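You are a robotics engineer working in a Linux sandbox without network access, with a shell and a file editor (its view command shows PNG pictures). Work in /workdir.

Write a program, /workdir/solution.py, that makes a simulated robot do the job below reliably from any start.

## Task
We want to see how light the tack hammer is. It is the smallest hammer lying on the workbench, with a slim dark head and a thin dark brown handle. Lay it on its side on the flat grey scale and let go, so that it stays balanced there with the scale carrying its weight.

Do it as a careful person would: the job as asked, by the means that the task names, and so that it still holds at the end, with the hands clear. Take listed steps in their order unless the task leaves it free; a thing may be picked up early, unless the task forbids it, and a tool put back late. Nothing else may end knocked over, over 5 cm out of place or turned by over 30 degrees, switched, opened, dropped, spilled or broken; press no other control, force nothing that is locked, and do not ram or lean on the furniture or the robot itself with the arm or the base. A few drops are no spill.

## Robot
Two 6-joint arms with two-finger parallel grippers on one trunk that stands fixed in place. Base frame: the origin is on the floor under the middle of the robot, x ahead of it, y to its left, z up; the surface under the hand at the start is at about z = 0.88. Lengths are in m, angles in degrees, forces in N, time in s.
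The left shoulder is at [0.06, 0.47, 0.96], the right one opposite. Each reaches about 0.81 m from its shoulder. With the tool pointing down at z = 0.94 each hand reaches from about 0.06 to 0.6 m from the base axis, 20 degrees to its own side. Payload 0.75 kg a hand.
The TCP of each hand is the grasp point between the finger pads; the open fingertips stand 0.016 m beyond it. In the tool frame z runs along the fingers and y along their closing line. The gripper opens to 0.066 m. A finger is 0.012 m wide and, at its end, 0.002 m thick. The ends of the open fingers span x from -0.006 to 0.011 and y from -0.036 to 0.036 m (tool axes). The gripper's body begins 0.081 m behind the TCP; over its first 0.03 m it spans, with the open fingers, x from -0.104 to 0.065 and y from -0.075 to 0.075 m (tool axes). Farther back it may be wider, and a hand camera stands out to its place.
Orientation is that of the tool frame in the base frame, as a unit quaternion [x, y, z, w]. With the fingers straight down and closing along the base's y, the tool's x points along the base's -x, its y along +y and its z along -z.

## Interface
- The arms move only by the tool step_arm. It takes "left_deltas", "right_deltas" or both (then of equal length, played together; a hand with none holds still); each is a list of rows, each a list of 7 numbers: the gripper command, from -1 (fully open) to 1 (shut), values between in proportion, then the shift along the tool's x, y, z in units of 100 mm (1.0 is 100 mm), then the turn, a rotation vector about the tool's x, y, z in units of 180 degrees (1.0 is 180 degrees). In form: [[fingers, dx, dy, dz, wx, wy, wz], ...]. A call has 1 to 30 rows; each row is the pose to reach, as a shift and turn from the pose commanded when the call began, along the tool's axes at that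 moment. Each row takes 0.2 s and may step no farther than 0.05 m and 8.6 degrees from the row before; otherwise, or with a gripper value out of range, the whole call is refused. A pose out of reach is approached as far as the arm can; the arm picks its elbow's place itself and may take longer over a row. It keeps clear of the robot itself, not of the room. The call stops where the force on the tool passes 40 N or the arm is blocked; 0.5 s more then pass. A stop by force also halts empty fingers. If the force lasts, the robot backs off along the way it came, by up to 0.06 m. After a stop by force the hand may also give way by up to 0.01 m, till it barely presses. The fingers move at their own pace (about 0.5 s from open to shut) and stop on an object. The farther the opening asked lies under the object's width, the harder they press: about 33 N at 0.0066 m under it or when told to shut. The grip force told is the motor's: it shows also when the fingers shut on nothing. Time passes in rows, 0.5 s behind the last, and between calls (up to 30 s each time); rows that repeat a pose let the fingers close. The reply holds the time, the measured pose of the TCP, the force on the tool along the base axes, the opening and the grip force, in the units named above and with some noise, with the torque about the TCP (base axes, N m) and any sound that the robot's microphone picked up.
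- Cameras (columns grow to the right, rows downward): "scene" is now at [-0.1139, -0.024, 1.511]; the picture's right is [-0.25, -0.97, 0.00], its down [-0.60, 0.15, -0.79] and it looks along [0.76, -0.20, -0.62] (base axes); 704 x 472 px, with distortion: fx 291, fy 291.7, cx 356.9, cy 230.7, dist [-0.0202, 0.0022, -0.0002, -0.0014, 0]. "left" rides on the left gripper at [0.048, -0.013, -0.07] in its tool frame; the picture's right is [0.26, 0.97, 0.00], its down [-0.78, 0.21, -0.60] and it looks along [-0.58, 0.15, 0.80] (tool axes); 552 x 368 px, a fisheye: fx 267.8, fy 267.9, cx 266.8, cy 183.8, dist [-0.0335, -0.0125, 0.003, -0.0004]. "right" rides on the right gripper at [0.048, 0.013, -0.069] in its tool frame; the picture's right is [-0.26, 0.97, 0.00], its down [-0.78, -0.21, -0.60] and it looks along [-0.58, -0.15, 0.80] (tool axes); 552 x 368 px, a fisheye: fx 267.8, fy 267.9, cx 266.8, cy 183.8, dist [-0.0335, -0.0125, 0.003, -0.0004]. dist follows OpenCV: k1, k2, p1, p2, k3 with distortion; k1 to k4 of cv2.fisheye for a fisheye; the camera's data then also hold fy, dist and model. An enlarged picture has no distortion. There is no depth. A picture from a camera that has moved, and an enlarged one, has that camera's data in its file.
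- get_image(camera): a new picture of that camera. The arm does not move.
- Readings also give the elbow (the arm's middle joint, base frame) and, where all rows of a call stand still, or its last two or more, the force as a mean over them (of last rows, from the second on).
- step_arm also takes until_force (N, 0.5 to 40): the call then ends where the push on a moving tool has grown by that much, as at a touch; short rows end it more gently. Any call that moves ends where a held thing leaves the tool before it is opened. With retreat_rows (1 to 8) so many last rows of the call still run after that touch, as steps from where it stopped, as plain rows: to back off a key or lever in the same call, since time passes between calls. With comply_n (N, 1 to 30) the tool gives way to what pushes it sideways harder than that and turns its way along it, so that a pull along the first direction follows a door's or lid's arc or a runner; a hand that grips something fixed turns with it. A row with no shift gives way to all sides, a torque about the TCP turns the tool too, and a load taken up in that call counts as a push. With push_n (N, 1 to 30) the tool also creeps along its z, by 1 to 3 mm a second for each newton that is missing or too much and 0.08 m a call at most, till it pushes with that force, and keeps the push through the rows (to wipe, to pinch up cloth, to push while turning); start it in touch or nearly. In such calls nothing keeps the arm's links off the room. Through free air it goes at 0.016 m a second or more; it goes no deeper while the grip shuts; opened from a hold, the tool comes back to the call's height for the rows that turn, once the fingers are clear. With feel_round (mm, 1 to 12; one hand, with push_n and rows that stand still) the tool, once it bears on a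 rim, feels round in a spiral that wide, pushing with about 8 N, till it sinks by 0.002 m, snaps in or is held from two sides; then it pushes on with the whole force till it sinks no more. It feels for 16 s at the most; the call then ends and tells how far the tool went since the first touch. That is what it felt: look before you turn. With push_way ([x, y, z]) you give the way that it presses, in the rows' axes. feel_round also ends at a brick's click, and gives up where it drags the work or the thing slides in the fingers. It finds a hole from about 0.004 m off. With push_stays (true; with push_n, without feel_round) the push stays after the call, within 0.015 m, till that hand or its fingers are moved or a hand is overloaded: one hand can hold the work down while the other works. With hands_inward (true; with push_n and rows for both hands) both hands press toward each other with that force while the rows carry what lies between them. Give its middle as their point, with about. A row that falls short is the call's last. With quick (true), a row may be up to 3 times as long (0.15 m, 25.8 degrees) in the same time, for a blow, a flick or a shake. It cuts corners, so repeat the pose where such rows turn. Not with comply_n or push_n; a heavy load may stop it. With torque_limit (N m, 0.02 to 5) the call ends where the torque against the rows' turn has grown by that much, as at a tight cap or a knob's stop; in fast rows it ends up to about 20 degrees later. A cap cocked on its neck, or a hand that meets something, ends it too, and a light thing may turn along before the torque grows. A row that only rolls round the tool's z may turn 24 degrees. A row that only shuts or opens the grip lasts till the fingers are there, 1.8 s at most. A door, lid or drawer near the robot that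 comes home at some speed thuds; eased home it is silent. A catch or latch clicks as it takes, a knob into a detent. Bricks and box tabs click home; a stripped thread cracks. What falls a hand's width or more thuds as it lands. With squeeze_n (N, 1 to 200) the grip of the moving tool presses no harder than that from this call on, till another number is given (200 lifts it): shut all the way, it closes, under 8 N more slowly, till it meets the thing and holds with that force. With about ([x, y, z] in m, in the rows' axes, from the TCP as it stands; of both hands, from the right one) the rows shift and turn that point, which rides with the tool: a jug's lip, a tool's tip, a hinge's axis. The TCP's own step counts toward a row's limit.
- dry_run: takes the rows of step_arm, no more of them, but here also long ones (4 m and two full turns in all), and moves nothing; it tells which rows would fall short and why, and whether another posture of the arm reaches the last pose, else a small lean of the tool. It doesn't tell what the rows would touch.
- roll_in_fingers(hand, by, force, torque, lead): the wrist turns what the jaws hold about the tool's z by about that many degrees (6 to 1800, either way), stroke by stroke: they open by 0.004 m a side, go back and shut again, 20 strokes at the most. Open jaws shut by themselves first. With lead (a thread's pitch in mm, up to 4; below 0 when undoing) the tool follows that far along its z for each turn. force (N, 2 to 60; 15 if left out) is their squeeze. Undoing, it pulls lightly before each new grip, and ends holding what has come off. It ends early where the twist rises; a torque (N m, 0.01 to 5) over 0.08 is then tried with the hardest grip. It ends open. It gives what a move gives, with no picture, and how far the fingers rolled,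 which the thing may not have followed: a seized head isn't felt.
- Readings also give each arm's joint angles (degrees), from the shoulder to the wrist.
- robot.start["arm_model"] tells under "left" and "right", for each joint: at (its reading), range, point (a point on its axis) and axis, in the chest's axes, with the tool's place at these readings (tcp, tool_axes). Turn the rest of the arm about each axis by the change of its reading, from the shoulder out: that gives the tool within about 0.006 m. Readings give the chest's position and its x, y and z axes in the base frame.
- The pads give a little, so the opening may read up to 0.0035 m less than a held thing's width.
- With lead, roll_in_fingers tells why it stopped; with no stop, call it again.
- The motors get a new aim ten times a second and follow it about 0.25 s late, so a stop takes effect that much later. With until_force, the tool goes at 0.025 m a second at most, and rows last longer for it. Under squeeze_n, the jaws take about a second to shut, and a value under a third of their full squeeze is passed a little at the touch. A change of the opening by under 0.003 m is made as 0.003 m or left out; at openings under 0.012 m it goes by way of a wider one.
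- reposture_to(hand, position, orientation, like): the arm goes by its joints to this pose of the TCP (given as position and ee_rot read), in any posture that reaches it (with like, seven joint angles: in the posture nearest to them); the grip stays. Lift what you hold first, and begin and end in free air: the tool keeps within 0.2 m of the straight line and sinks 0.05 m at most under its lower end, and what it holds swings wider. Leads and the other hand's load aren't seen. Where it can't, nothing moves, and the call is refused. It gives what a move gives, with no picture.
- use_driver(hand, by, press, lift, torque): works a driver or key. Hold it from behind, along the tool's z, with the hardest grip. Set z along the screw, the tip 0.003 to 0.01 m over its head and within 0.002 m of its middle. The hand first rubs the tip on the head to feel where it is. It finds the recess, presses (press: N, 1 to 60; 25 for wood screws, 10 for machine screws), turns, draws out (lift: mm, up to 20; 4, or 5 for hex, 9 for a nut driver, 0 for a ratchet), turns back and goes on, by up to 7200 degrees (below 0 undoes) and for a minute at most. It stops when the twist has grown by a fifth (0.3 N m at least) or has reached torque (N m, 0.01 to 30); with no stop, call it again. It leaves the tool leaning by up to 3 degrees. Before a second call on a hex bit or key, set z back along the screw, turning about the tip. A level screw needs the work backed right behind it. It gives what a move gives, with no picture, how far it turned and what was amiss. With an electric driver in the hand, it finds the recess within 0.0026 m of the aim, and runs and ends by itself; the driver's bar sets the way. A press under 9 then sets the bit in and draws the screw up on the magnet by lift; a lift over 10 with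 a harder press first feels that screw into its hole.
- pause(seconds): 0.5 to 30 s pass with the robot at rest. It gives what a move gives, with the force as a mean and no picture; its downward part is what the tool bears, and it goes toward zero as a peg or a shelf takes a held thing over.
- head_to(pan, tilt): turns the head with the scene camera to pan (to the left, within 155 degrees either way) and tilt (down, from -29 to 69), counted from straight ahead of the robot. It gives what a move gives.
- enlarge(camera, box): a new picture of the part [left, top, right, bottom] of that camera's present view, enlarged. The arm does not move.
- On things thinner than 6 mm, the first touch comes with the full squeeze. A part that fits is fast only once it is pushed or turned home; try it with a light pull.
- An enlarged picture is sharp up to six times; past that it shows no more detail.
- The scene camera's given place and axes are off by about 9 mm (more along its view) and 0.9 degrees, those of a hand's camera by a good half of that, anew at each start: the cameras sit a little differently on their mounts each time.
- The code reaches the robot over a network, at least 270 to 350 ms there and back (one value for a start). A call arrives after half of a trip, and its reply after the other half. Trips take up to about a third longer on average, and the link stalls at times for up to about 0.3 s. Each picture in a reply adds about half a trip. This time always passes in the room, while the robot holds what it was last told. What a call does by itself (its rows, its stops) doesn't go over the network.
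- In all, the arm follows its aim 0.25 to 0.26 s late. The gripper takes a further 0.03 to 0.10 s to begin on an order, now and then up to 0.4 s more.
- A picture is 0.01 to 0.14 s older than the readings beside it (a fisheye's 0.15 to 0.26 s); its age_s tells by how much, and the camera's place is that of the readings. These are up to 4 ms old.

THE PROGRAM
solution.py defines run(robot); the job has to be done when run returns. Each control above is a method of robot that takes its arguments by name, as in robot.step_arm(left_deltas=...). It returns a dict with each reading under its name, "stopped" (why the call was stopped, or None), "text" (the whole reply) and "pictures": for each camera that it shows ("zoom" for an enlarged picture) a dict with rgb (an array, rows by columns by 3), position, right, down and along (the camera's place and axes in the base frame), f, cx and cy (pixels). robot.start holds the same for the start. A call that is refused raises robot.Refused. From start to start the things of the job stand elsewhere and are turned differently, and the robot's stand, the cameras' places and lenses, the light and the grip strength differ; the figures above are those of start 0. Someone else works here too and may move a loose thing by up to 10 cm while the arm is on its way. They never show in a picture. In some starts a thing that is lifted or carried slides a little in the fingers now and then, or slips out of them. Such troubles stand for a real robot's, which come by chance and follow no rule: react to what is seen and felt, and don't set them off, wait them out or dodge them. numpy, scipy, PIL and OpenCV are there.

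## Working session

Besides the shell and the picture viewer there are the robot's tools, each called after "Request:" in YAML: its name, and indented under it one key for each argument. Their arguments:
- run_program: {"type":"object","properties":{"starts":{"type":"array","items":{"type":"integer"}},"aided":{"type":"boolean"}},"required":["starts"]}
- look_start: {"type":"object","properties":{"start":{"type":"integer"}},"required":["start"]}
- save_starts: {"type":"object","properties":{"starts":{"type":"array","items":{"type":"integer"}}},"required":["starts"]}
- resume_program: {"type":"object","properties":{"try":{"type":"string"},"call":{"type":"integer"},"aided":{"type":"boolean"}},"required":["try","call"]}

Start 0 reads:
t: 0.0
left_position: [0.3308, 0.7148, 1.0848]
left_ee_rot: [0.0, 1.0, -0.011, -0.013]
left_ft_force: [0.9, 1.1, -0.3]
left_ft_torque: [-0.02, -0.02, -0.01]
left_grip_width: 0.066
left_gripper_force: 0.1
left_joint angles: [-42.1, 2.7, 0.0, 82.1, -0.1, 97.3, -42.1]
left_elbow: [0.1151, 0.5191, 1.2569]
right_position: [0.3155, -0.161, 1.0511]
right_ee_rot: [-0.001, 1.0, -0.004, -0.003]
right_ft_force: [0.6, 0.1, 0.1]
right_ft_torque: [-0.03, 0.02, -0.02]
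right_grip_width: 0.066
right_gripper_force: 0.0
right_joint angles: [50.4, 8.4, 0.0, 81.1, 0.0, 91.1, 50.3]
right_elbow: [0.125, -0.391, 1.2478]
chest position: [-0.0001, -0.0, 0.96]
chest axes: [[1.0, -0.0002, 0.0], [0.0002, 1.0, 0.0], [0.0, 0.0, 1.0]]
head pan, tilt: [-14.4, 38.2]
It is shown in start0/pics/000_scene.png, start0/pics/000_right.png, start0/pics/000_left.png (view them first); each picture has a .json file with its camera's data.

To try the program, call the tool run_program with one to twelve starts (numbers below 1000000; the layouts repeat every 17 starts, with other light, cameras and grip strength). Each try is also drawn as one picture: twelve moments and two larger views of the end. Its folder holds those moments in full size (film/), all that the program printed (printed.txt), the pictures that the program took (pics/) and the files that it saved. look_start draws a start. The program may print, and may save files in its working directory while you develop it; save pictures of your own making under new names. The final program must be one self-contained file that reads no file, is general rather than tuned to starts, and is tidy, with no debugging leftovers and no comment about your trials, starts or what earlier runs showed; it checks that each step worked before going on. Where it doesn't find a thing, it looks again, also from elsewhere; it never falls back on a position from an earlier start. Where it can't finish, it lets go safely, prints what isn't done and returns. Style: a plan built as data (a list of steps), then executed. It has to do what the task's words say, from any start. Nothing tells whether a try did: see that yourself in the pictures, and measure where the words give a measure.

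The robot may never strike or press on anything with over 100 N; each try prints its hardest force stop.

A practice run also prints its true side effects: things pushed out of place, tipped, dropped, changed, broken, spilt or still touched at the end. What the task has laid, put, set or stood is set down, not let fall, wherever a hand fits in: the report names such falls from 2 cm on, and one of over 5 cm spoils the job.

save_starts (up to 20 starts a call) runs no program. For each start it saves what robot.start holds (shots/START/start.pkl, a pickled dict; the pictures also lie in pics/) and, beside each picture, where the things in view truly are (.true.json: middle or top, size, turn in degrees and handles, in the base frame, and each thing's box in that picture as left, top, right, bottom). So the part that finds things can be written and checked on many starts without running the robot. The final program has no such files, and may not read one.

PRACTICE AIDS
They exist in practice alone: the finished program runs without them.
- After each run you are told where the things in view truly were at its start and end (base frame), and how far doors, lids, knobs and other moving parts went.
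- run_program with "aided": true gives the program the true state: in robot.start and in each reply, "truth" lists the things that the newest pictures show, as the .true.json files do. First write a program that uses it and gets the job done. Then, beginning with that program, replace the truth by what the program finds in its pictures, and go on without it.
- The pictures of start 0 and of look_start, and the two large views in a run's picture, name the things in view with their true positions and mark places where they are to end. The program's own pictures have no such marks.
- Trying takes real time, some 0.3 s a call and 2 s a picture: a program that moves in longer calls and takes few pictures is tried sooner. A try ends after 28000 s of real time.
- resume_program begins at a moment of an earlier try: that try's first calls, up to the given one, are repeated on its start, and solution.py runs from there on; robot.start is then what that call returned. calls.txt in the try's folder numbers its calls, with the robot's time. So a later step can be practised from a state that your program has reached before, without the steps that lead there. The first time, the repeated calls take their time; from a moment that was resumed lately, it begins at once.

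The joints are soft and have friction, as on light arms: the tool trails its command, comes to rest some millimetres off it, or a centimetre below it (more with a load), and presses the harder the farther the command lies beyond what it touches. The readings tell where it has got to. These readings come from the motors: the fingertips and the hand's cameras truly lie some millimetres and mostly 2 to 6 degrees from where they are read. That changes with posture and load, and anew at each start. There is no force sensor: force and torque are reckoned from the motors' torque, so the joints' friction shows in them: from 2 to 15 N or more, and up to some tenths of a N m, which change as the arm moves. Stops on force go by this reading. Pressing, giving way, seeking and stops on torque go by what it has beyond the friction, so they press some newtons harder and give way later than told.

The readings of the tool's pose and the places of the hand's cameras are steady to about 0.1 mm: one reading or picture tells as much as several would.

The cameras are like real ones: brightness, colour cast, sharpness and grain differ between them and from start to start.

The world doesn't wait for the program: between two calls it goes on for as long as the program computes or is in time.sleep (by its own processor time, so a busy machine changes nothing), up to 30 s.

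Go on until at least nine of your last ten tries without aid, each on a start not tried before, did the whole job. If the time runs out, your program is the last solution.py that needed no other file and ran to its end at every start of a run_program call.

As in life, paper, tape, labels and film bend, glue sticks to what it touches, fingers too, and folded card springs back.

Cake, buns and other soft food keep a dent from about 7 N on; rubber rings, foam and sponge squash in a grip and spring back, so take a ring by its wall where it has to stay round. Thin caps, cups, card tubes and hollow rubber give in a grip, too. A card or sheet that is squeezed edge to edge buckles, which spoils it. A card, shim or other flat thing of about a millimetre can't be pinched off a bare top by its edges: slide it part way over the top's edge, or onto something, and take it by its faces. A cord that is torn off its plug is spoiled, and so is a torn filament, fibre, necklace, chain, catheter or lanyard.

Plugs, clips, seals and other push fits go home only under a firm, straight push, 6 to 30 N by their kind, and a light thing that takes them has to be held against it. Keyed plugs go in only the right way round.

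```bash
cd /workdir; ls -laR . | head -50; for f in start0/pics/*.json; do echo $f; cat $f; echo; done; nproc; free -g; python3 -V; pip list 2>/dev/null
```

```text
.:
total 16
drwxr-xr-x  4 agent agent 4096 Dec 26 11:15 .
drwxr-xr-x 22 root  root  4096 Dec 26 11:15 ..
drwxr-xr-x  2 agent agent 4096 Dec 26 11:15 pics
drwxr-xr-x  3 agent agent 4096 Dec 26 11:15 start0

./pics:
total 8
drwxr-xr-x 2 agent agent 4096 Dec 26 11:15 .
drwxr-xr-x 4 agent agent 4096 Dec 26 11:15 ..

./start0:
total 12
drwxr-xr-x 3 agent agent 4096 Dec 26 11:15 .
drwxr-xr-x 4 agent agent 4096 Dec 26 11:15 ..
drwxr-xr-x 2 agent agent 4096 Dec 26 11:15 pics

./start0/pics:
total 952
drwxr-xr-x 2 agent agent   4096 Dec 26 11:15 .
drwxr-xr-x 3 agent agent   4096 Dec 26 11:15 ..
-rw-r--r-- 1 agent agent    275 Jan  1  1970 000_left.json
-rw-r--r-- 1 agent agent 292935 Jan  1  1970 000_left.png
-rw-r--r-- 1 agent agent    275 Jan  1  1970 000_right.json
-rw-r--r-- 1 agent agent 244085 Jan  1  1970 000_right.png
-rw-r--r-- 1 agent agent    279 Jan  1  1970 000_scene.json
-rw-r--r-- 1 agent agent 412334 Jan  1  1970 000_scene.png
start0/pics/000_left.json
{"position": [0.2848, 0.7028, 1.1554], "right": [-0.2577, 0.9661, -0.0163], "down": [0.7915, 0.2208, 0.5699], "along": [0.5542, 0.134, -0.8216], "f": 267.8, "cx": 266.8, "cy": 183.8, "fy": 267.9, "dist": [-0.0335, -0.0125, 0.003, -0.0004], "model": "fisheye", "age_s": 0.167}
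start0/pics/000_right.json
{"position": [0.2679, -0.1481, 1.1213], "right": [0.2544, 0.9671, -0.0092], "down": [0.7799, -0.1994, 0.5932], "along": [0.5719, -0.158, -0.805], "f": 267.8, "cx": 266.8, "cy": 183.8, "fy": 267.9, "dist": [-0.0335, -0.0125, 0.003, -0.0004], "model": "fisheye", "age_s": 0.24}
start0/pics/000_scene.json
{"position": [-0.1139, -0.024, 1.511], "right": [-0.2496, -0.9683, 0.0], "down": [-0.5995, 0.1545, -0.7853], "along": [0.7605, -0.1961, -0.6191], "f": 291.0, "cx": 356.9, "cy": 230.7, "fy": 291.7, "dist": [-0.0202, 0.0022, -0.0002, -0.0014, 0], "model": "radial", "age_s": 0.031}
2
               total        used        free      shared  buff/cache   available
Mem:               3           0           3           0           0           3
Swap:              0           0           0
Python 3.13.15
```

View /workdir/start0/pics/000_scene.png

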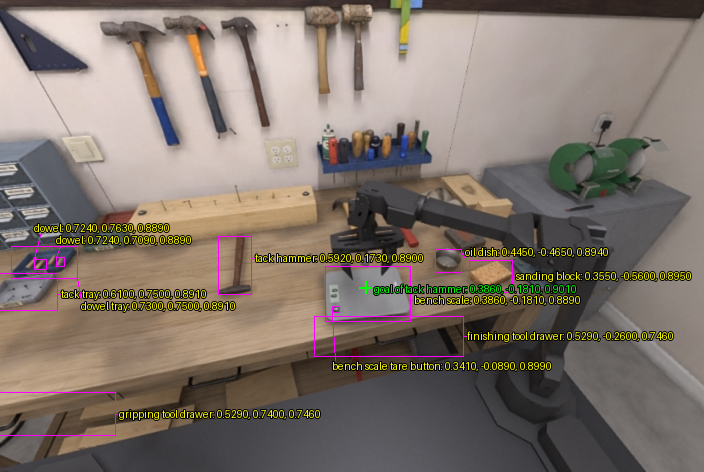

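View /workdir/start0/pics/000_right.png

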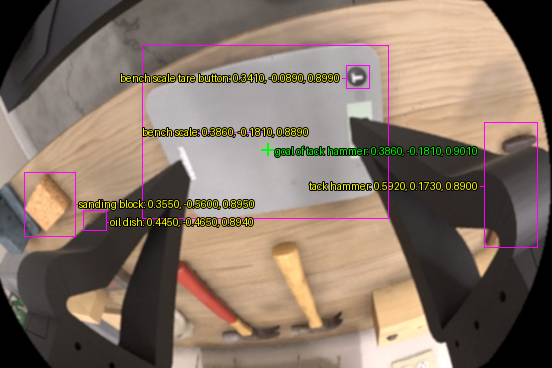

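View /workdir/start0/pics/000_left.png

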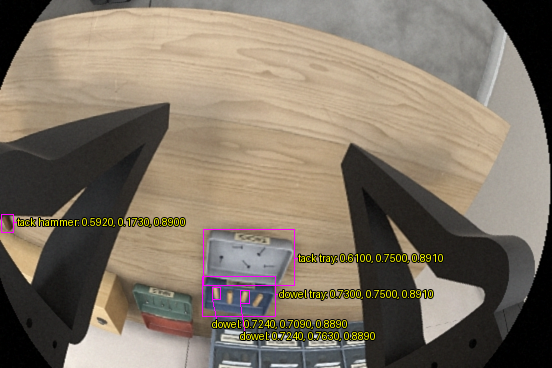

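Request:
save_starts:
  starts: [0,1,2,3,4,5,6,7,8,9,10,11,12,13,14,15,16]

```text
shots/0: start.pkl, pics/000_scene.true.json, pics/000_right.true.json, pics/000_left.true.json
shots/1: start.pkl, pics/000_scene.true.json, pics/000_right.true.json, pics/000_left.true.json
shots/2: start.pkl, pics/000_scene.true.json, pics/000_right.true.json, pics/000_left.true.json
shots/3: start.pkl, pics/000_scene.true.json, pics/000_right.true.json, pics/000_left.true.json
shots/4: start.pkl, pics/000_scene.true.json, pics/000_right.true.json, pics/000_left.true.json
shots/5: start.pkl, pics/000_scene.true.json, pics/000_right.true.json, pics/000_left.true.json
shots/6: start.pkl, pics/000_scene.true.json, pics/000_right.true.json, pics/000_left.true.json
shots/7: start.pkl, pics/000_scene.true.json, pics/000_right.true.json, pics/000_left.true.json
shots/8: start.pkl, pics/000_scene.true.json, pics/000_right.true.json, pics/000_left.true.json
shots/9: start.pkl, pics/000_scene.true.json, pics/000_right.true.json, pics/000_left.true.json
shots/10: start.pkl, pics/000_scene.true.json, pics/000_right.true.json, pics/000_left.true.json
shots/11: start.pkl, pics/000_scene.true.json, pics/000_right.true.json, pics/000_left.true.json
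shots/12: start.pkl, pics/000_scene.true.json, pics/000_right.true.json, pics/000_left.true.json
shots/13: start.pkl, pics/000_scene.true.json, pics/000_right.true.json, pics/000_left.true.json
shots/14: start.pkl, pics/000_scene.true.json, pics/000_right.true.json, pics/000_left.true.json
shots/15: start.pkl, pics/000_scene.true.json, pics/000_right.true.json, pics/000_left.true.json
shots/16: start.pkl, pics/000_scene.true.json, pics/000_right.true.json, pics/000_left.true.json
```

```bash
cd /workdir; python3 -c "
import numpy, scipy, cv2, PIL
print(numpy.__version__, scipy.__version__, cv2.__version__, PIL.__version__)
try:
    import matplotlib; print('mpl')
except Exception as e: print(e)
"; ls -R | head -60
```

```text
2.3.5 1.16.1 4.12.0 12.3.0
No module named 'matplotlib'
.:
pics
shots
start0

./pics:

./shots:
0
1
10
11
12
13
14
15
16
2
3
4
5
6
7
8
9

./shots/0:
pics
start.pkl

./shots/0/pics:
000_left.json
000_left.png
000_left.true.json
000_right.json
000_right.png
000_right.true.json
000_scene.json
000_scene.png
000_scene.true.json

./shots/1:
pics
start.pkl

./shots/1/pics:
000_left.json
000_left.png
000_left.true.json
000_right.json
000_right.png
000_right.true.json
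000_scene.json
000_scene.png
000_scene.true.json

./shots/10:
pics
start.pkl
```

```bash
cd /workdir; cat shots/0/pics/000_scene.true.json; echo; python3 -c "
import pickle, numpy as np
d=pickle.load(open('shots/0/start.pkl','rb'))
for k,v in d.items():
    if k=='pictures':
        for c,p in v.items():
            print(c,{a:(b if a!='rgb' else b.shape) for a,b in p.items()})
    else: print(k,':',v)
"
python3 - <<'E'
import json,pickle
for s in range(17):
    t=json.load(open(f'/workdir/shots/{s}/pics/000_scene.true.json'))
    d=pickle.load(open(f'/workdir/shots/{s}/start.pkl','rb'))
    print(s, d['left_position'], d['right_position'], d.get('head pan, tilt'))
    for x in (t if isinstance(t,list) else t.get('things',t)):
        print('   ',x if not isinstance(t,dict) else (x,t[x])) if ('hammer' in str(x) or 'scale' in str(x)) else None
E
```

```text
{"time_s": 0.0, "things": [{"name": "tack hammer", "centre": [0.592, 0.173, 0.89], "size": [0.085, 0.02, 0.244], "yaw": -90.0, "tilt": 90, "foot_top_z": [0.878, 0.902], "box": [218, 236, 251, 294]}, {"name": "bench scale", "centre": [0.386, -0.181, 0.889], "size": [0.17, 0.22, 0.018], "yaw": 173.0, "tilt": 0, "foot_top_z": [0.88, 0.898], "box": [325, 266, 410, 321]}, {"name": "bench scale tare button", "centre": [0.341, -0.089, 0.899], "handles": [[0.341, -0.089, 0.901]], "moves": "slides", "axis": [0.0, 0.0, -1.0], "now": -0.0, "shut_open": [0.0, 0.002], "box": [332, 306, 339, 312]}, {"name": "tack tray", "centre": [0.61, 0.75, 0.891], "size": [0.125, 0.095, 0.022], "yaw": -90.0, "tilt": 0, "foot_top_z": [0.88, 0.902], "box": [-9, 273, 57, 310]}, {"name": "oil dish", "centre": [0.445, -0.465, 0.894], "size": [0.08, 0.078, 0.029], "yaw": -90.0, "tilt": 0, "foot_top_z": [0.88, 0.909], "box": [435, 249, 461, 272]}, {"name":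 "finishing tool drawer", "centre": [0.529, -0.26, 0.746], "handles": [[0.296, -0.26, 0.76]], "moves": "slides", "axis": [-1.0, 0.0, 0.0], "now": 0.0, "shut_open": [0.0, 0.36], "box": [314, 316, 463, 356]}, {"name": "gripping tool drawer", "centre": [0.529, 0.74, 0.746], "handles": [[0.296, 0.74, 0.76]], "moves": "slides", "axis": [-1.0, 0.0, 0.0], "now": 0.0, "shut_open": [0.0, 0.36], "box": [-8, 392, 115, 435]}, {"name": "sanding block", "centre": [0.355, -0.56, 0.895], "size": [0.11, 0.062, 0.03], "yaw": -78.0, "tilt": 0, "foot_top_z": [0.88, 0.91], "box": [469, 260, 512, 292]}, {"name": "dowel", "centre": [0.724, 0.709, 0.889], "size": [0.01, 0.01, 0.04], "yaw": 99.0, "tilt": 90, "foot_top_z": [0.884, 0.894], "box": [56, 257, 64, 266]}, {"name": "dowel", "centre": [0.724, 0.763, 0.889], "size": [0.01, 0.01, 0.04], "yaw": 89.0, "tilt": 90, "foot_top_z": [0.884, 0.894], "box": [34, 259, 46, 269]}, {"name": "dowel tray", "centre": [0.73, 0.75, 0.891], "size": [0.125, 0.095, 0.022], "yaw": -90.0, "tilt": 0, "foot_top_z": [0.88, 0.902], "box": [11, 246, 77, 278]}]}
stopped : None
text : t: 0.0
left_position: [0.3308, 0.7148, 1.0848]
left_ee_rot: [0.0, 1.0, -0.011, -0.013]
left_ft_force: [0.9, 1.1, -0.3]
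left_ft_torque: [-0.02, -0.02, -0.01]
left_grip_width: 0.066
left_gripper_force: 0.1
left_joint angles: [-42.1, 2.7, 0.0, 82.1, -0.1, 97.3, -42.1]
left_elbow: [0.1151, 0.5191, 1.2569]
right_position: [0.3155, -0.161, 1.0511]
right_ee_rot: [-0.001, 1.0, -0.004, -0.003]
right_ft_force: [0.6, 0.1, 0.1]
right_ft_torque: [-0.03, 0.02, -0.02]
right_grip_width: 0.066
right_gripper_force: 0.0
right_joint angles: [50.4, 8.4, 0.0, 81.1, 0.0, 91.1, 50.3]
right_elbow: [0.125, -0.391, 1.2478]
chest position: [-0.0001, -0.0, 0.96]
chest axes: [[1.0, -0.0002, 0.0], [0.0002, 1.0, 0.0], [0.0, 0.0, 1.0]]
head pan, tilt: [-14.4, 38.2]
t : 0.0
left_position : [0.3308, 0.7148, 1.0848]
left_ee_rot : [0.0, 1.0, -0.011, -0.013]
left_ft_force : [0.9, 1.1, -0.3]
left_ft_torque : [-0.02, -0.02, -0.01]
left_grip_width : 0.066
left_gripper_force : 0.1
left_joint angles : [-42.1, 2.7, 0.0, 82.1, -0.1, 97.3, -42.1]
left_elbow : [0.1151, 0.5191, 1.2569]
right_position : [0.3155, -0.161, 1.0511]
right_ee_rot : [-0.001, 1.0, -0.004, -0.003]
right_ft_force : [0.6, 0.1, 0.1]
right_ft_torque : [-0.03, 0.02, -0.02]
right_grip_width : 0.066
right_gripper_force : 0.0
right_joint angles : [50.4, 8.4, 0.0, 81.1, 0.0, 91.1, 50.3]
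right_elbow : [0.125, -0.391, 1.2478]
chest position : [-0.0001, -0.0, 0.96]
chest axes : [[1.0, -0.0002, 0.0], [0.0002, 1.0, 0.0], [0.0, 0.0, 1.0]]
head pan, tilt : [-14.4, 38.2]
scene {'position': array([-0.1139, -0.024 ,  1.511 ]), 'right': array([-0.2496, -0.9683,  0.    ]), 'down': array([-0.5995,  0.1545, -0.7853]), 'along': array([ 0.7605, -0.1961, -0.6191]), 'f': 291.0, 'cx': 356.9, 'cy': 230.7, 'fy': 291.7, 'dist': array([-0.0202,  0.0022, -0.0002, -0.0014,  0.    ]), 'model': 'radial', 'age_s': 0.031, 'rgb': (472, 704, 3)}
right {'position': array([ 0.2679, -0.1481,  1.1213]), 'right': array([ 0.2544,  0.9671, -0.0092]), 'down': array([ 0.7799, -0.1994,  0.5932]), 'along': array([ 0.5719, -0.158 , -0.805 ]), 'f': 267.8, 'cx': 266.8, 'cy': 183.8, 'fy': 267.9, 'dist': array([-0.0335, -0.0125,  0.003 , -0.0004]), 'model': 'fisheye', 'age_s': 0.24, 'rgb': (368, 552, 3)}
left {'position': array([0.2848, 0.7028, 1.1554]), 'right': array([-0.2577,  0.9661, -0.0163]), 'down': array([0.7915, 0.2208, 0.5699]), 'along': array([ 0.5542,  0.134 , -0.8216]), 'f': 267.8, 'cx': 266.8, 'cy': 183.8, 'fy': 267.9, 'dist': array([-0.0335, -0.0125,  0.003 , -0.0004]), 'model': 'fisheye', 'age_s': 0.167, 'rgb': (368, 552, 3)}
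arm_model : {'left': {'at': [-42.12, 2.68, 0.0, 82.06, -0.06, 97.34, -42.12], 'range': [[-175.0, 175.0], [-104.0, 70.0], [0.0, 0.0], [2.0, 178.0], [-175.0, 175.0], [-105.0, 126.0], [-175.0, 175.0]], 'point': [[0.06, 0.47, -0.0481], [0.06, 0.47, 0.0], [0.06, 0.47, 0.0], [0.1145, 0.5193, 0.2969], [0.2623, 0.6529, 0.3152], [0.3361, 0.7197, 0.3244], [0.3332, 0.7172, 0.2197]], 'axis': [[0.0, 0.0, -1.0], [-0.6706, 0.7418, 0.0], [0.0, 0.0, 0.0], [-0.6706, 0.7418, 0.0], [-0.7387, -0.6678, -0.0916], [-0.6707, 0.7417, 0.0011], [0.0277, 0.0236, 0.9993]], 'slides': [False, False, False, False, False, False, False], 'tcp': [0.3307, 0.7149, 0.1247], 'tool_axes': [[-0.9996, -0.0005, 0.0269], [-0.0011, 0.9997, -0.0235], [-0.0269, -0.0236, -0.9994]]}, 'right': {'at': [50.4, 8.42, 0.0, 81.05, 0.02, 91.12, 50.29], 'range': [[-175.0, 175.0], [-104.0, 70.0], [0.0, 0.0], [2.0, 178.0], [-175.0, 175.0], [-105.0, 126.0], [-175.0, 175.0]], 'point': [[0.06, -0.47, -0.048], [0.06, -0.47, 0.0], [0.06, -0.47, 0.0], [0.1255, -0.3908, 0.2881], [0.253, -0.2367, 0.2899], [0.3168, -0.1596, 0.2908], [0.316, -0.1604, 0.1861]], 'axis': [[0.0, 0.0, 1.0], [-0.7705, 0.6374, 0.0], [0.0, 0.0, 0.0], [-0.7705, 0.6374, 0.0], [0.6374, 0.7705, 0.0093], [-0.7705, 0.6374, 0.0004], [-0.0069, -0.0076, -0.9999]], 'slides': [False, False, False, False, False, False, False], 'tcp': [0.3155, -0.1612, 0.0911], 'tool_axes': [[-1.0, -0.0011, 0.0061], [-0.0012, 1.0, -0.0076], [-0.0061, -0.0076, -1.0]]}}
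0 [0.3308, 0.7148, 1.0848] [0.3155, -0.161, 1.0511] [-14.4, 38.2]Traceback (most recent call last):
  File "<stdin>", line 7, in <module>
TypeError: unhashable type: 'dict'
```

```bash
cd /workdir; python3 - <<'E'
import json,pickle
for s in range(17):
    d=pickle.load(open(f'/workdir/shots/{s}/start.pkl','rb'))
    print(s, d['left_position'], d['right_position'], d.get('head pan, tilt'), d['chest position'], d['pictures']['scene']['position'])
    seen={}
    for c in ('scene','left','right'):
        for x in json.load(open(f'/workdir/shots/{s}/pics/000_{c}.true.json'))['things']:
            if x['name'] not in seen: seen[x['name']]=(c,x)
    for n,(c,x) in seen.items():
        if 'hammer' in n or 'scale' in n or 'mallet' in n:
            print('   ',c,n,x['centre'],x.get('size'),x.get('yaw'),x.get('tilt'),x.get('foot_top_z'),x['box'])
    print('    others', [(n,x['centre'][:2]) for n,(c,x) in seen.items() if not('hammer' in n or 'scale' in n or 'drawer' in n)])
E
python3 - <<'E'
from PIL import Image
import os
for k in range(3):
    W=Image.new('RGB',(704*2,472*3))
    for i in range(6):
        s=k*6+i
        if s<17: W.paste(Image.open(f'/workdir/shots/{s}/pics/000_scene.png'),((i%2)*704,(i//2)*472))
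    W.save(f'/tmp/m{k}.png')
E
```

```text
0 [0.3308, 0.7148, 1.0848] [0.3155, -0.161, 1.0511] [-14.4, 38.2] [-0.0001, -0.0, 0.96] [-0.1139 -0.024   1.511 ]
    scene tack hammer [0.592, 0.173, 0.89] [0.085, 0.02, 0.244] -90.0 90 [0.878, 0.902] [218, 236, 251, 294]
    scene bench scale [0.386, -0.181, 0.889] [0.17, 0.22, 0.018] 173.0 0 [0.88, 0.898] [325, 266, 410, 321]
    scene bench scale tare button [0.341, -0.089, 0.899] None None None None [332, 306, 339, 312]
    others [('tack tray', [0.61, 0.75]), ('oil dish', [0.445, -0.465]), ('sanding block', [0.355, -0.56]), ('dowel', [0.724, 0.709]), ('dowel tray', [0.73, 0.75])]
1 [0.3136, 0.7321, 1.0667] [0.2669, -0.1133, 1.093] [-11.7, 48.2] [0.0, -0.0001, 0.9601] [-0.1217 -0.0176  1.495 ]
    scene tack hammer [0.542, 0.123, 0.89] [0.085, 0.02, 0.244] -90.0 90 [0.878, 0.902] [223, 179, 265, 257]
    scene bench scale [0.396, -0.073, 0.889] [0.17, 0.22, 0.018] 80.0 0 [0.88, 0.898] [294, 208, 379, 291]
    scene bench scale tare button [0.49, -0.033, 0.899] None None None None [308, 214, 316, 220]
    others [('tack tray', [0.56, 0.7]), ('dowel', [0.674, 0.713]), ('dowel tray', [0.68, 0.7])]
2 [0.3036, 0.1828, 1.0894] [0.2767, -0.0868, 1.0871] [-4.7, 47.6] [-0.0002, 0.0001, 0.9601] [-0.1196 -0.0072  1.4959]
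    scene tack hammer [0.542, 0.173, 0.89] [0.085, 0.02, 0.244] -90.0 90 [0.878, 0.902] [263, 181, 294, 240]
    scene bench scale [0.347, -0.123, 0.889] [0.17, 0.22, 0.018] -76.0 0 [0.88, 0.898] [348, 218, 436, 295]
    scene bench scale tare button [0.277, -0.197, 0.899] None None None None [420, 268, 427, 275]
    others [('oil dish', [0.395, -0.465])]
3 [0.3547, 0.6834, 1.0383] [0.3125, -0.1667, 1.0515] [-8.0, 53.1] [0.0002, 0.0, 0.96] [-0.126  -0.0113  1.4878]
    scene tack hammer [0.542, 0.123, 0.89] [0.085, 0.02, 0.244] -90.0 90 [0.878, 0.902] [261, 143, 295, 206]
    scene bench scale [0.341, -0.218, 0.889] [0.17, 0.22, 0.018] -177.0 0 [0.88, 0.898] [365, 182, 463, 244]
    scene bench scale tare button [0.281, -0.135, 0.899] None None None None [381, 230, 388, 236]
    others [('tack tray', [0.56, 0.7]), ('dowel', [0.674, 0.713]), ('dowel tray', [0.68, 0.7]), ('oil dish', [0.395, -0.515])]
4 [0.3257, 0.7197, 1.0648] [0.3335, -0.1186, 1.051] [-6.6, 52.6] [0.0, 0.0001, 0.9598] [-0.1252 -0.0094  1.4886]
    scene tack hammer [0.592, 0.173, 0.89] [0.085, 0.02, 0.244] -90.0 90 [0.878, 0.902] [235, 134, 269, 198]
    scene bench scale [0.399, -0.164, 0.889] [0.17, 0.22, 0.018] -178.0 0 [0.88, 0.898] [341, 174, 441, 235]
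    scene bench scale tare button [0.341, -0.08, 0.899] None None None None [354, 220, 362, 226]
    others [('tack tray', [0.61, 0.75]), ('oil dish', [0.445, -0.465]), ('dowel', [0.724, 0.709]), ('dowel tray', [0.73, 0.75])]
5 [0.3207, 0.7253, 1.0761] [0.3229, -0.1444, 1.0512] [-4.9, 47.5] [-0.0, 0.0001, 0.96] [-0.1194 -0.0075  1.496 ]
    scene tack hammer [0.542, 0.173, 0.89] [0.085, 0.02, 0.244] -90.0 90 [0.878, 0.902] [230, 166, 271, 243]
    scene bench scale [0.34, -0.147, 0.889] [0.17, 0.22, 0.018] 170.0 0 [0.88, 0.898] [348, 226, 464, 301]
    scene bench scale tare button [0.301, -0.053, 0.899] None None None None [357, 274, 366, 282]
    others [('tack tray', [0.56, 0.75]), ('oil dish', [0.395, -0.465]), ('dowel', [0.674, 0.709]), ('dowel tray', [0.68, 0.75]), ('sanding block', [0.305, -0.56])]
6 [0.3131, 0.7341, 1.0985] [0.2811, -0.0721, 1.0861] [13.6, 37.7] [0.0001, -0.0, 0.9599] [-0.1131  0.0227  1.512 ]
    scene tack hammer [0.542, 0.123, 0.89] [0.085, 0.02, 0.244] -90.0 90 [0.878, 0.902] [342, 238, 380, 302]
    scene bench scale [0.466, -0.066, 0.889] [0.17, 0.22, 0.018] -82.0 0 [0.88, 0.898] [399, 265, 474, 337]
    scene bench scale tare button [0.389, -0.133, 0.899] None None None None [457, 322, 464, 329]
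    others [('tack tray', [0.56, 0.7]), ('dowel', [0.674, 0.713]), ('dowel tray', [0.68, 0.7])]
7 [0.2841, 0.757, 1.0395] [0.2837, -0.0602, 1.0498] [-14.6, 47.3] [-0.0001, -0.0001, 0.96] [-0.1218 -0.0222  1.4964]
    scene tack hammer [0.542, 0.173, 0.89] [0.085, 0.02, 0.244] -90.0 90 [0.878, 0.902] [200, 192, 238, 262]
    scene bench scale [0.487, -0.015, 0.889] [0.17, 0.22, 0.018] -62.0 0 [0.88, 0.898] [246, 194, 338, 264]
    scene bench scale tare button [0.437, -0.104, 0.899] None None None None [327, 227, 335, 232]
    others [('tack tray', [0.56, 0.75]), ('dowel', [0.674, 0.763]), ('dowel tray', [0.68, 0.75]), ('oil dish', [0.395, -0.465])]
8 [0.3069, 0.1777, 1.0917] [0.2845, -0.0548, 1.0503] [8.2, 45.5] [0.0001, 0.0, 0.9601] [-0.118   0.0129  1.4992]
    scene tack hammer [0.542, 0.173, 0.89] [0.085, 0.02, 0.244] -90.0 90 [0.878, 0.902] [308, 185, 348, 251]
    scene bench scale [0.397, 0.005, 0.889] [0.17, 0.22, 0.018] -85.0 0 [0.88, 0.898] [355, 226, 436, 304]
    scene bench scale tare button [0.317, -0.058, 0.899] None None None None [417, 289, 426, 296]
    others [('oil dish', [0.395, -0.465])]
9 [0.2948, 0.1974, 1.1429] [0.2818, -0.0692, 1.079] [8.7, 51.7] [0.0001, 0.0001, 0.9602] [-0.1247  0.0127  1.4898]
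    scene tack hammer [0.542, 0.123, 0.89] [0.085, 0.02, 0.244] -90.0 90 [0.878, 0.902] [333, 154, 365, 211]
    scene bench scale [0.318, -0.038, 0.889] [0.17, 0.22, 0.018] -2.0 0 [0.88, 0.898] [355, 214, 446, 278]
    scene bench scale tare button [0.37, -0.126, 0.899] None None None None [433, 228, 440, 234]
    others []
10 [0.3596, 0.6763, 1.0388] [0.3186, -0.1545, 1.0513] [-18.0, 36.6] [-0.0001, -0.0002, 0.9599] [-0.1143 -0.0301  1.5138]
    scene tack hammer [0.592, 0.073, 0.89] [0.085, 0.02, 0.244] -90.0 90 [0.878, 0.902] [212, 245, 253, 317]
    scene bench scale [0.421, -0.206, 0.889] [0.17, 0.22, 0.018] 5.0 0 [0.88, 0.898] [303, 266, 414, 339]Traceback (most recent call last):
  File "<stdin>", line 11, in <module>
KeyError: 'box'
```

View /tmp/m0.png

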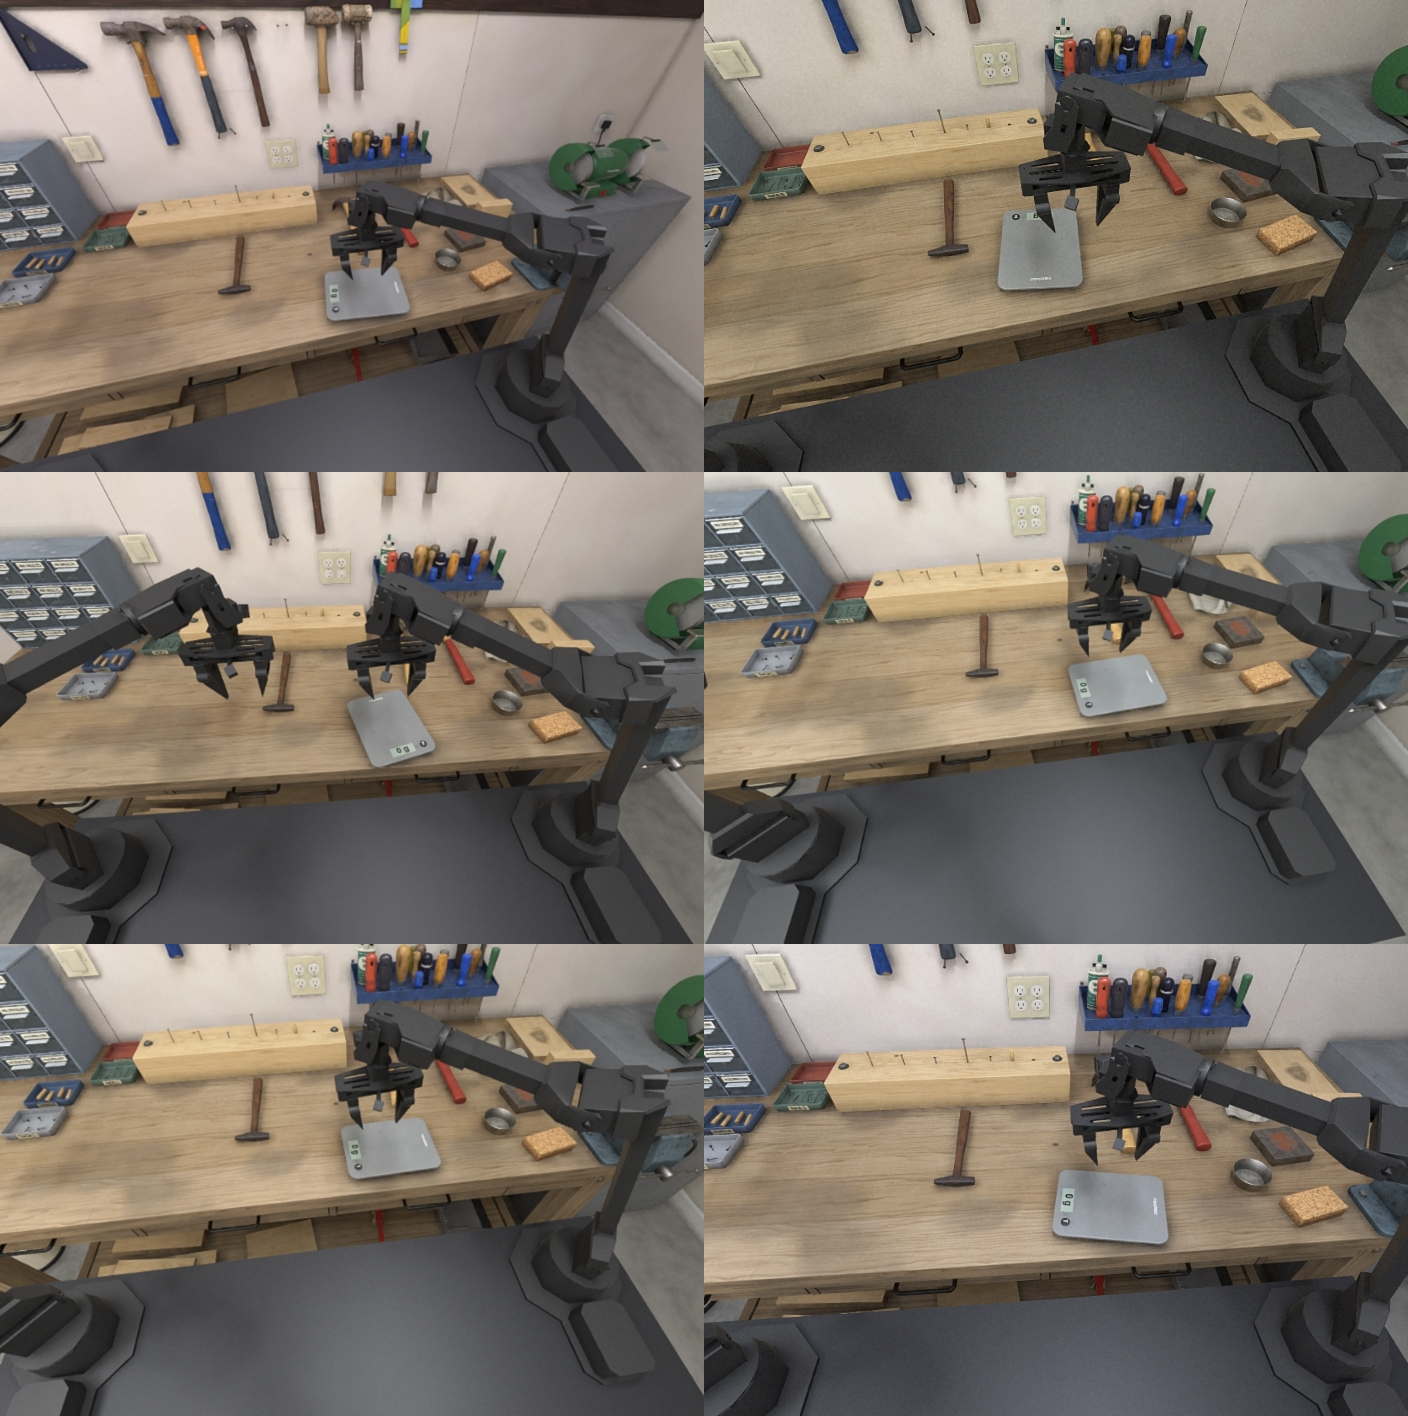

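View /tmp/m1.png

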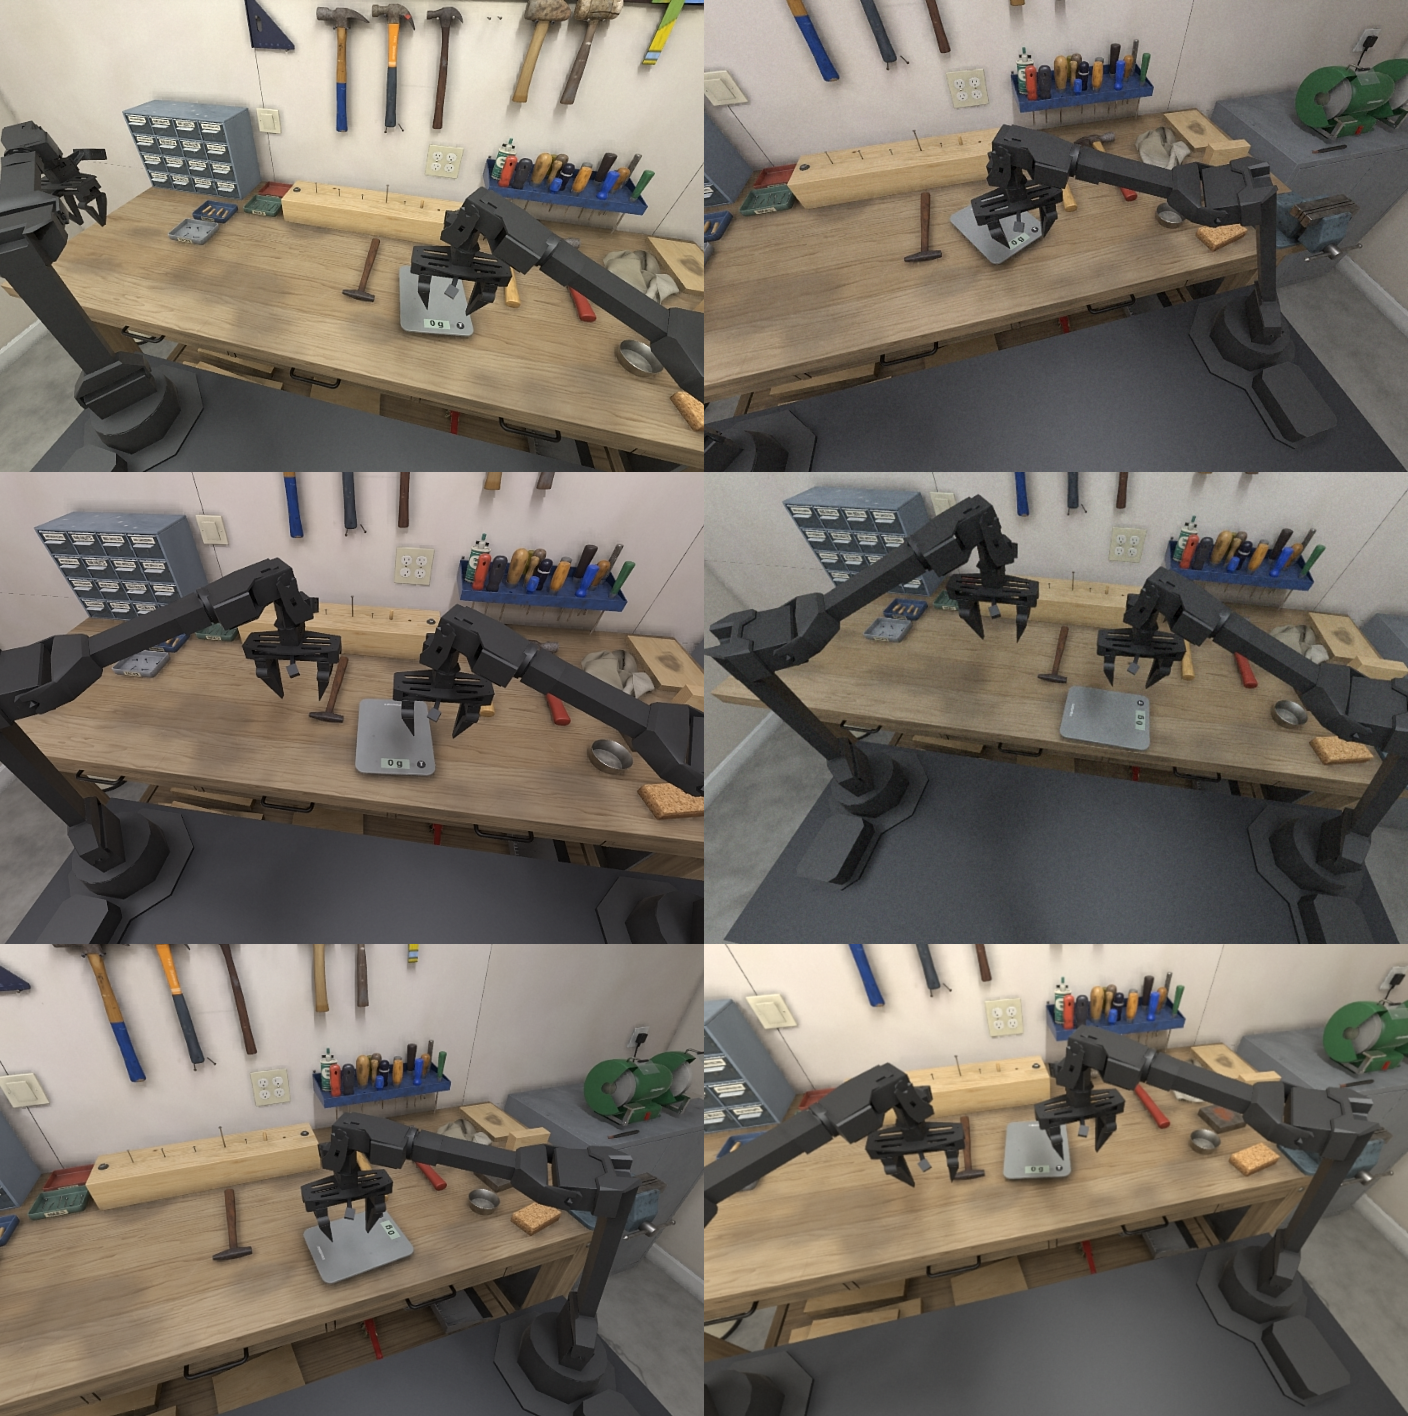

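View /tmp/m2.png

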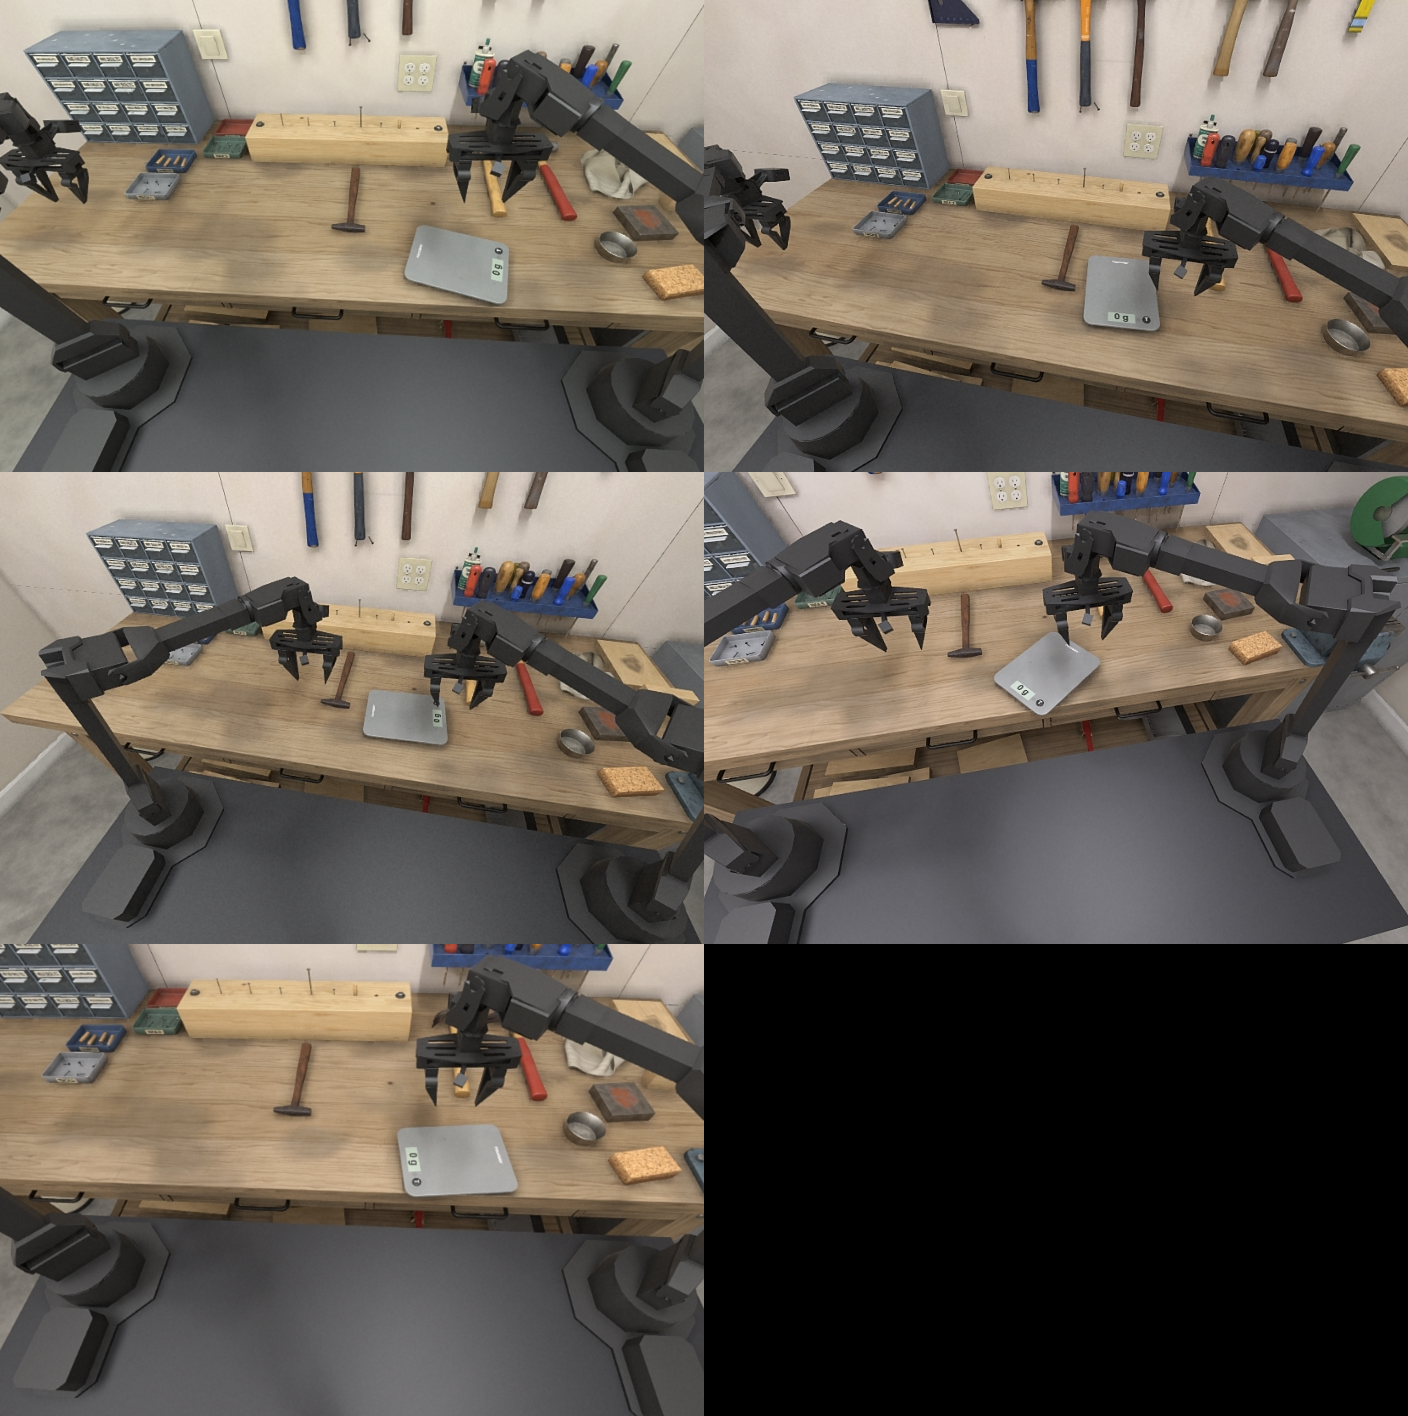

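```bash
cd /workdir; python3 - <<'E'
import json,pickle
for s in range(17):
    d=pickle.load(open(f'/workdir/shots/{s}/start.pkl','rb'))
    seen={}
    for c in ('scene','left','right'):
        for x in json.load(open(f'/workdir/shots/{s}/pics/000_{c}.true.json'))['things']:
            if x['name'] not in seen: seen[x['name']]=(c,x)
    h=seen['tack hammer'][1]; sc=seen['bench scale'][1]; b=seen.get('bench scale tare button',(0,{}))[1]
    print(s,'H',h['centre'],h['yaw'],'S',sc['centre'],sc['yaw'],'B',b.get('centre'),'L',d['left_position'],'R',d['right_position'], d['pictures']['scene']['f'], d['pictures']['right']['f'],d['pictures']['left']['f'])
E
python3 - <<'E'
from PIL import Image
im=Image.open('/workdir/shots/16/pics/000_scene.png').crop((240,80,560,270)).resize((1280,760),Image.BICUBIC); im.save('/tmp/a.png')
W=Image.new('RGB',(552*2,368*2))
for i,(s,c) in enumerate([(2,'left'),(8,'left'),(11,'right'),(8,'right')]):
    W.paste(Image.open(f'/workdir/shots/{s}/pics/000_{c}.png'),((i%2)*552,(i//2)*368))
W.save('/tmp/b.png')
E
```

```text
0 H [0.592, 0.173, 0.89] -90.0 S [0.386, -0.181, 0.889] 173.0 B [0.341, -0.089, 0.899] L [0.3308, 0.7148, 1.0848] R [0.3155, -0.161, 1.0511] 291.0 267.8 267.8
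1 H [0.542, 0.123, 0.89] -90.0 S [0.396, -0.073, 0.889] 80.0 B [0.49, -0.033, 0.899] L [0.3136, 0.7321, 1.0667] R [0.2669, -0.1133, 1.093] 367.1 267.8 267.8
2 H [0.542, 0.173, 0.89] -90.0 S [0.347, -0.123, 0.889] -76.0 B [0.277, -0.197, 0.899] L [0.3036, 0.1828, 1.0894] R [0.2767, -0.0868, 1.0871] 279.9 267.8 267.8
3 H [0.542, 0.123, 0.89] -90.0 S [0.341, -0.218, 0.889] -177.0 B [0.281, -0.135, 0.899] L [0.3547, 0.6834, 1.0383] R [0.3125, -0.1667, 1.0515] 302.4 267.8 267.8
4 H [0.592, 0.173, 0.89] -90.0 S [0.399, -0.164, 0.889] -178.0 B [0.341, -0.08, 0.899] L [0.3257, 0.7197, 1.0648] R [0.3335, -0.1186, 1.051] 326.2 267.8 267.8
5 H [0.542, 0.173, 0.89] -90.0 S [0.34, -0.147, 0.889] 170.0 B [0.301, -0.053, 0.899] L [0.3207, 0.7253, 1.0761] R [0.3229, -0.1444, 1.0512] 384.3 267.8 267.8
6 H [0.542, 0.123, 0.89] -90.0 S [0.466, -0.066, 0.889] -82.0 B [0.389, -0.133, 0.899] L [0.3131, 0.7341, 1.0985] R [0.2811, -0.0721, 1.0861] 314.7 267.8 267.8
7 H [0.542, 0.173, 0.89] -90.0 S [0.487, -0.015, 0.889] -62.0 B [0.437, -0.104, 0.899] L [0.2841, 0.757, 1.0395] R [0.2837, -0.0602, 1.0498] 329.2 267.8 267.8
8 H [0.542, 0.173, 0.89] -90.0 S [0.397, 0.005, 0.889] -85.0 B [0.317, -0.058, 0.899] L [0.3069, 0.1777, 1.0917] R [0.2845, -0.0548, 1.0503] 333.0 267.8 267.8
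9 H [0.542, 0.123, 0.89] -90.0 S [0.318, -0.038, 0.889] -2.0 B [0.37, -0.126, 0.899] L [0.2948, 0.1974, 1.1429] R [0.2818, -0.0692, 1.079] 286.5 267.8 267.8
10 H [0.592, 0.073, 0.89] -90.0 S [0.421, -0.206, 0.889] 5.0 B [0.484, -0.287, 0.899] L [0.3596, 0.6763, 1.0388] R [0.3186, -0.1545, 1.0513] 356.2 267.8 267.8
11 H [0.592, 0.073, 0.89] -90.0 S [0.534, -0.115, 0.889] -100.0 B [0.44, -0.154, 0.899] L [0.3344, 0.1176, 1.0505] R [0.3149, -0.1618, 1.079] 330.6 267.8 267.8
12 H [0.542, 0.073, 0.89] -90.0 S [0.336, -0.188, 0.889] -15.0 B [0.367, -0.285, 0.899] L [0.36, 0.6754, 1.037] R [0.3095, -0.1724, 1.1225] 329.8 267.8 267.8
13 H [0.542, 0.123, 0.89] -90.0 S [0.441, -0.03, 0.889] -86.0 B [0.359, -0.091, 0.899] L [0.3012, 0.7424, 1.0381] R [0.3326, -0.1213, 1.05] 330.9 267.8 267.8
14 H [0.542, 0.173, 0.89] -90.0 S [0.416, -0.029, 0.889] 1.0 B [0.473, -0.114, 0.899] L [0.3642, 0.2065, 1.0514] R [0.3355, -0.1123, 1.0507] 287.6 267.8 267.8
15 H [0.592, 0.123, 0.89] -90.0 S [0.38, -0.077, 0.889] -142.0 B [0.284, -0.043, 0.899] L [0.3662, 0.2033, 1.051] R [0.3212, -0.1497, 1.0513] 320.1 267.8 267.8
16 H [0.542, 0.173, 0.89] -90.0 S [0.307, -0.179, 0.889] -175.0 B [0.244, -0.099, 0.899] L [0.3305, 0.7151, 1.0626] R [0.3207, -0.1499, 1.0511] 354.0 267.8 267.8
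```

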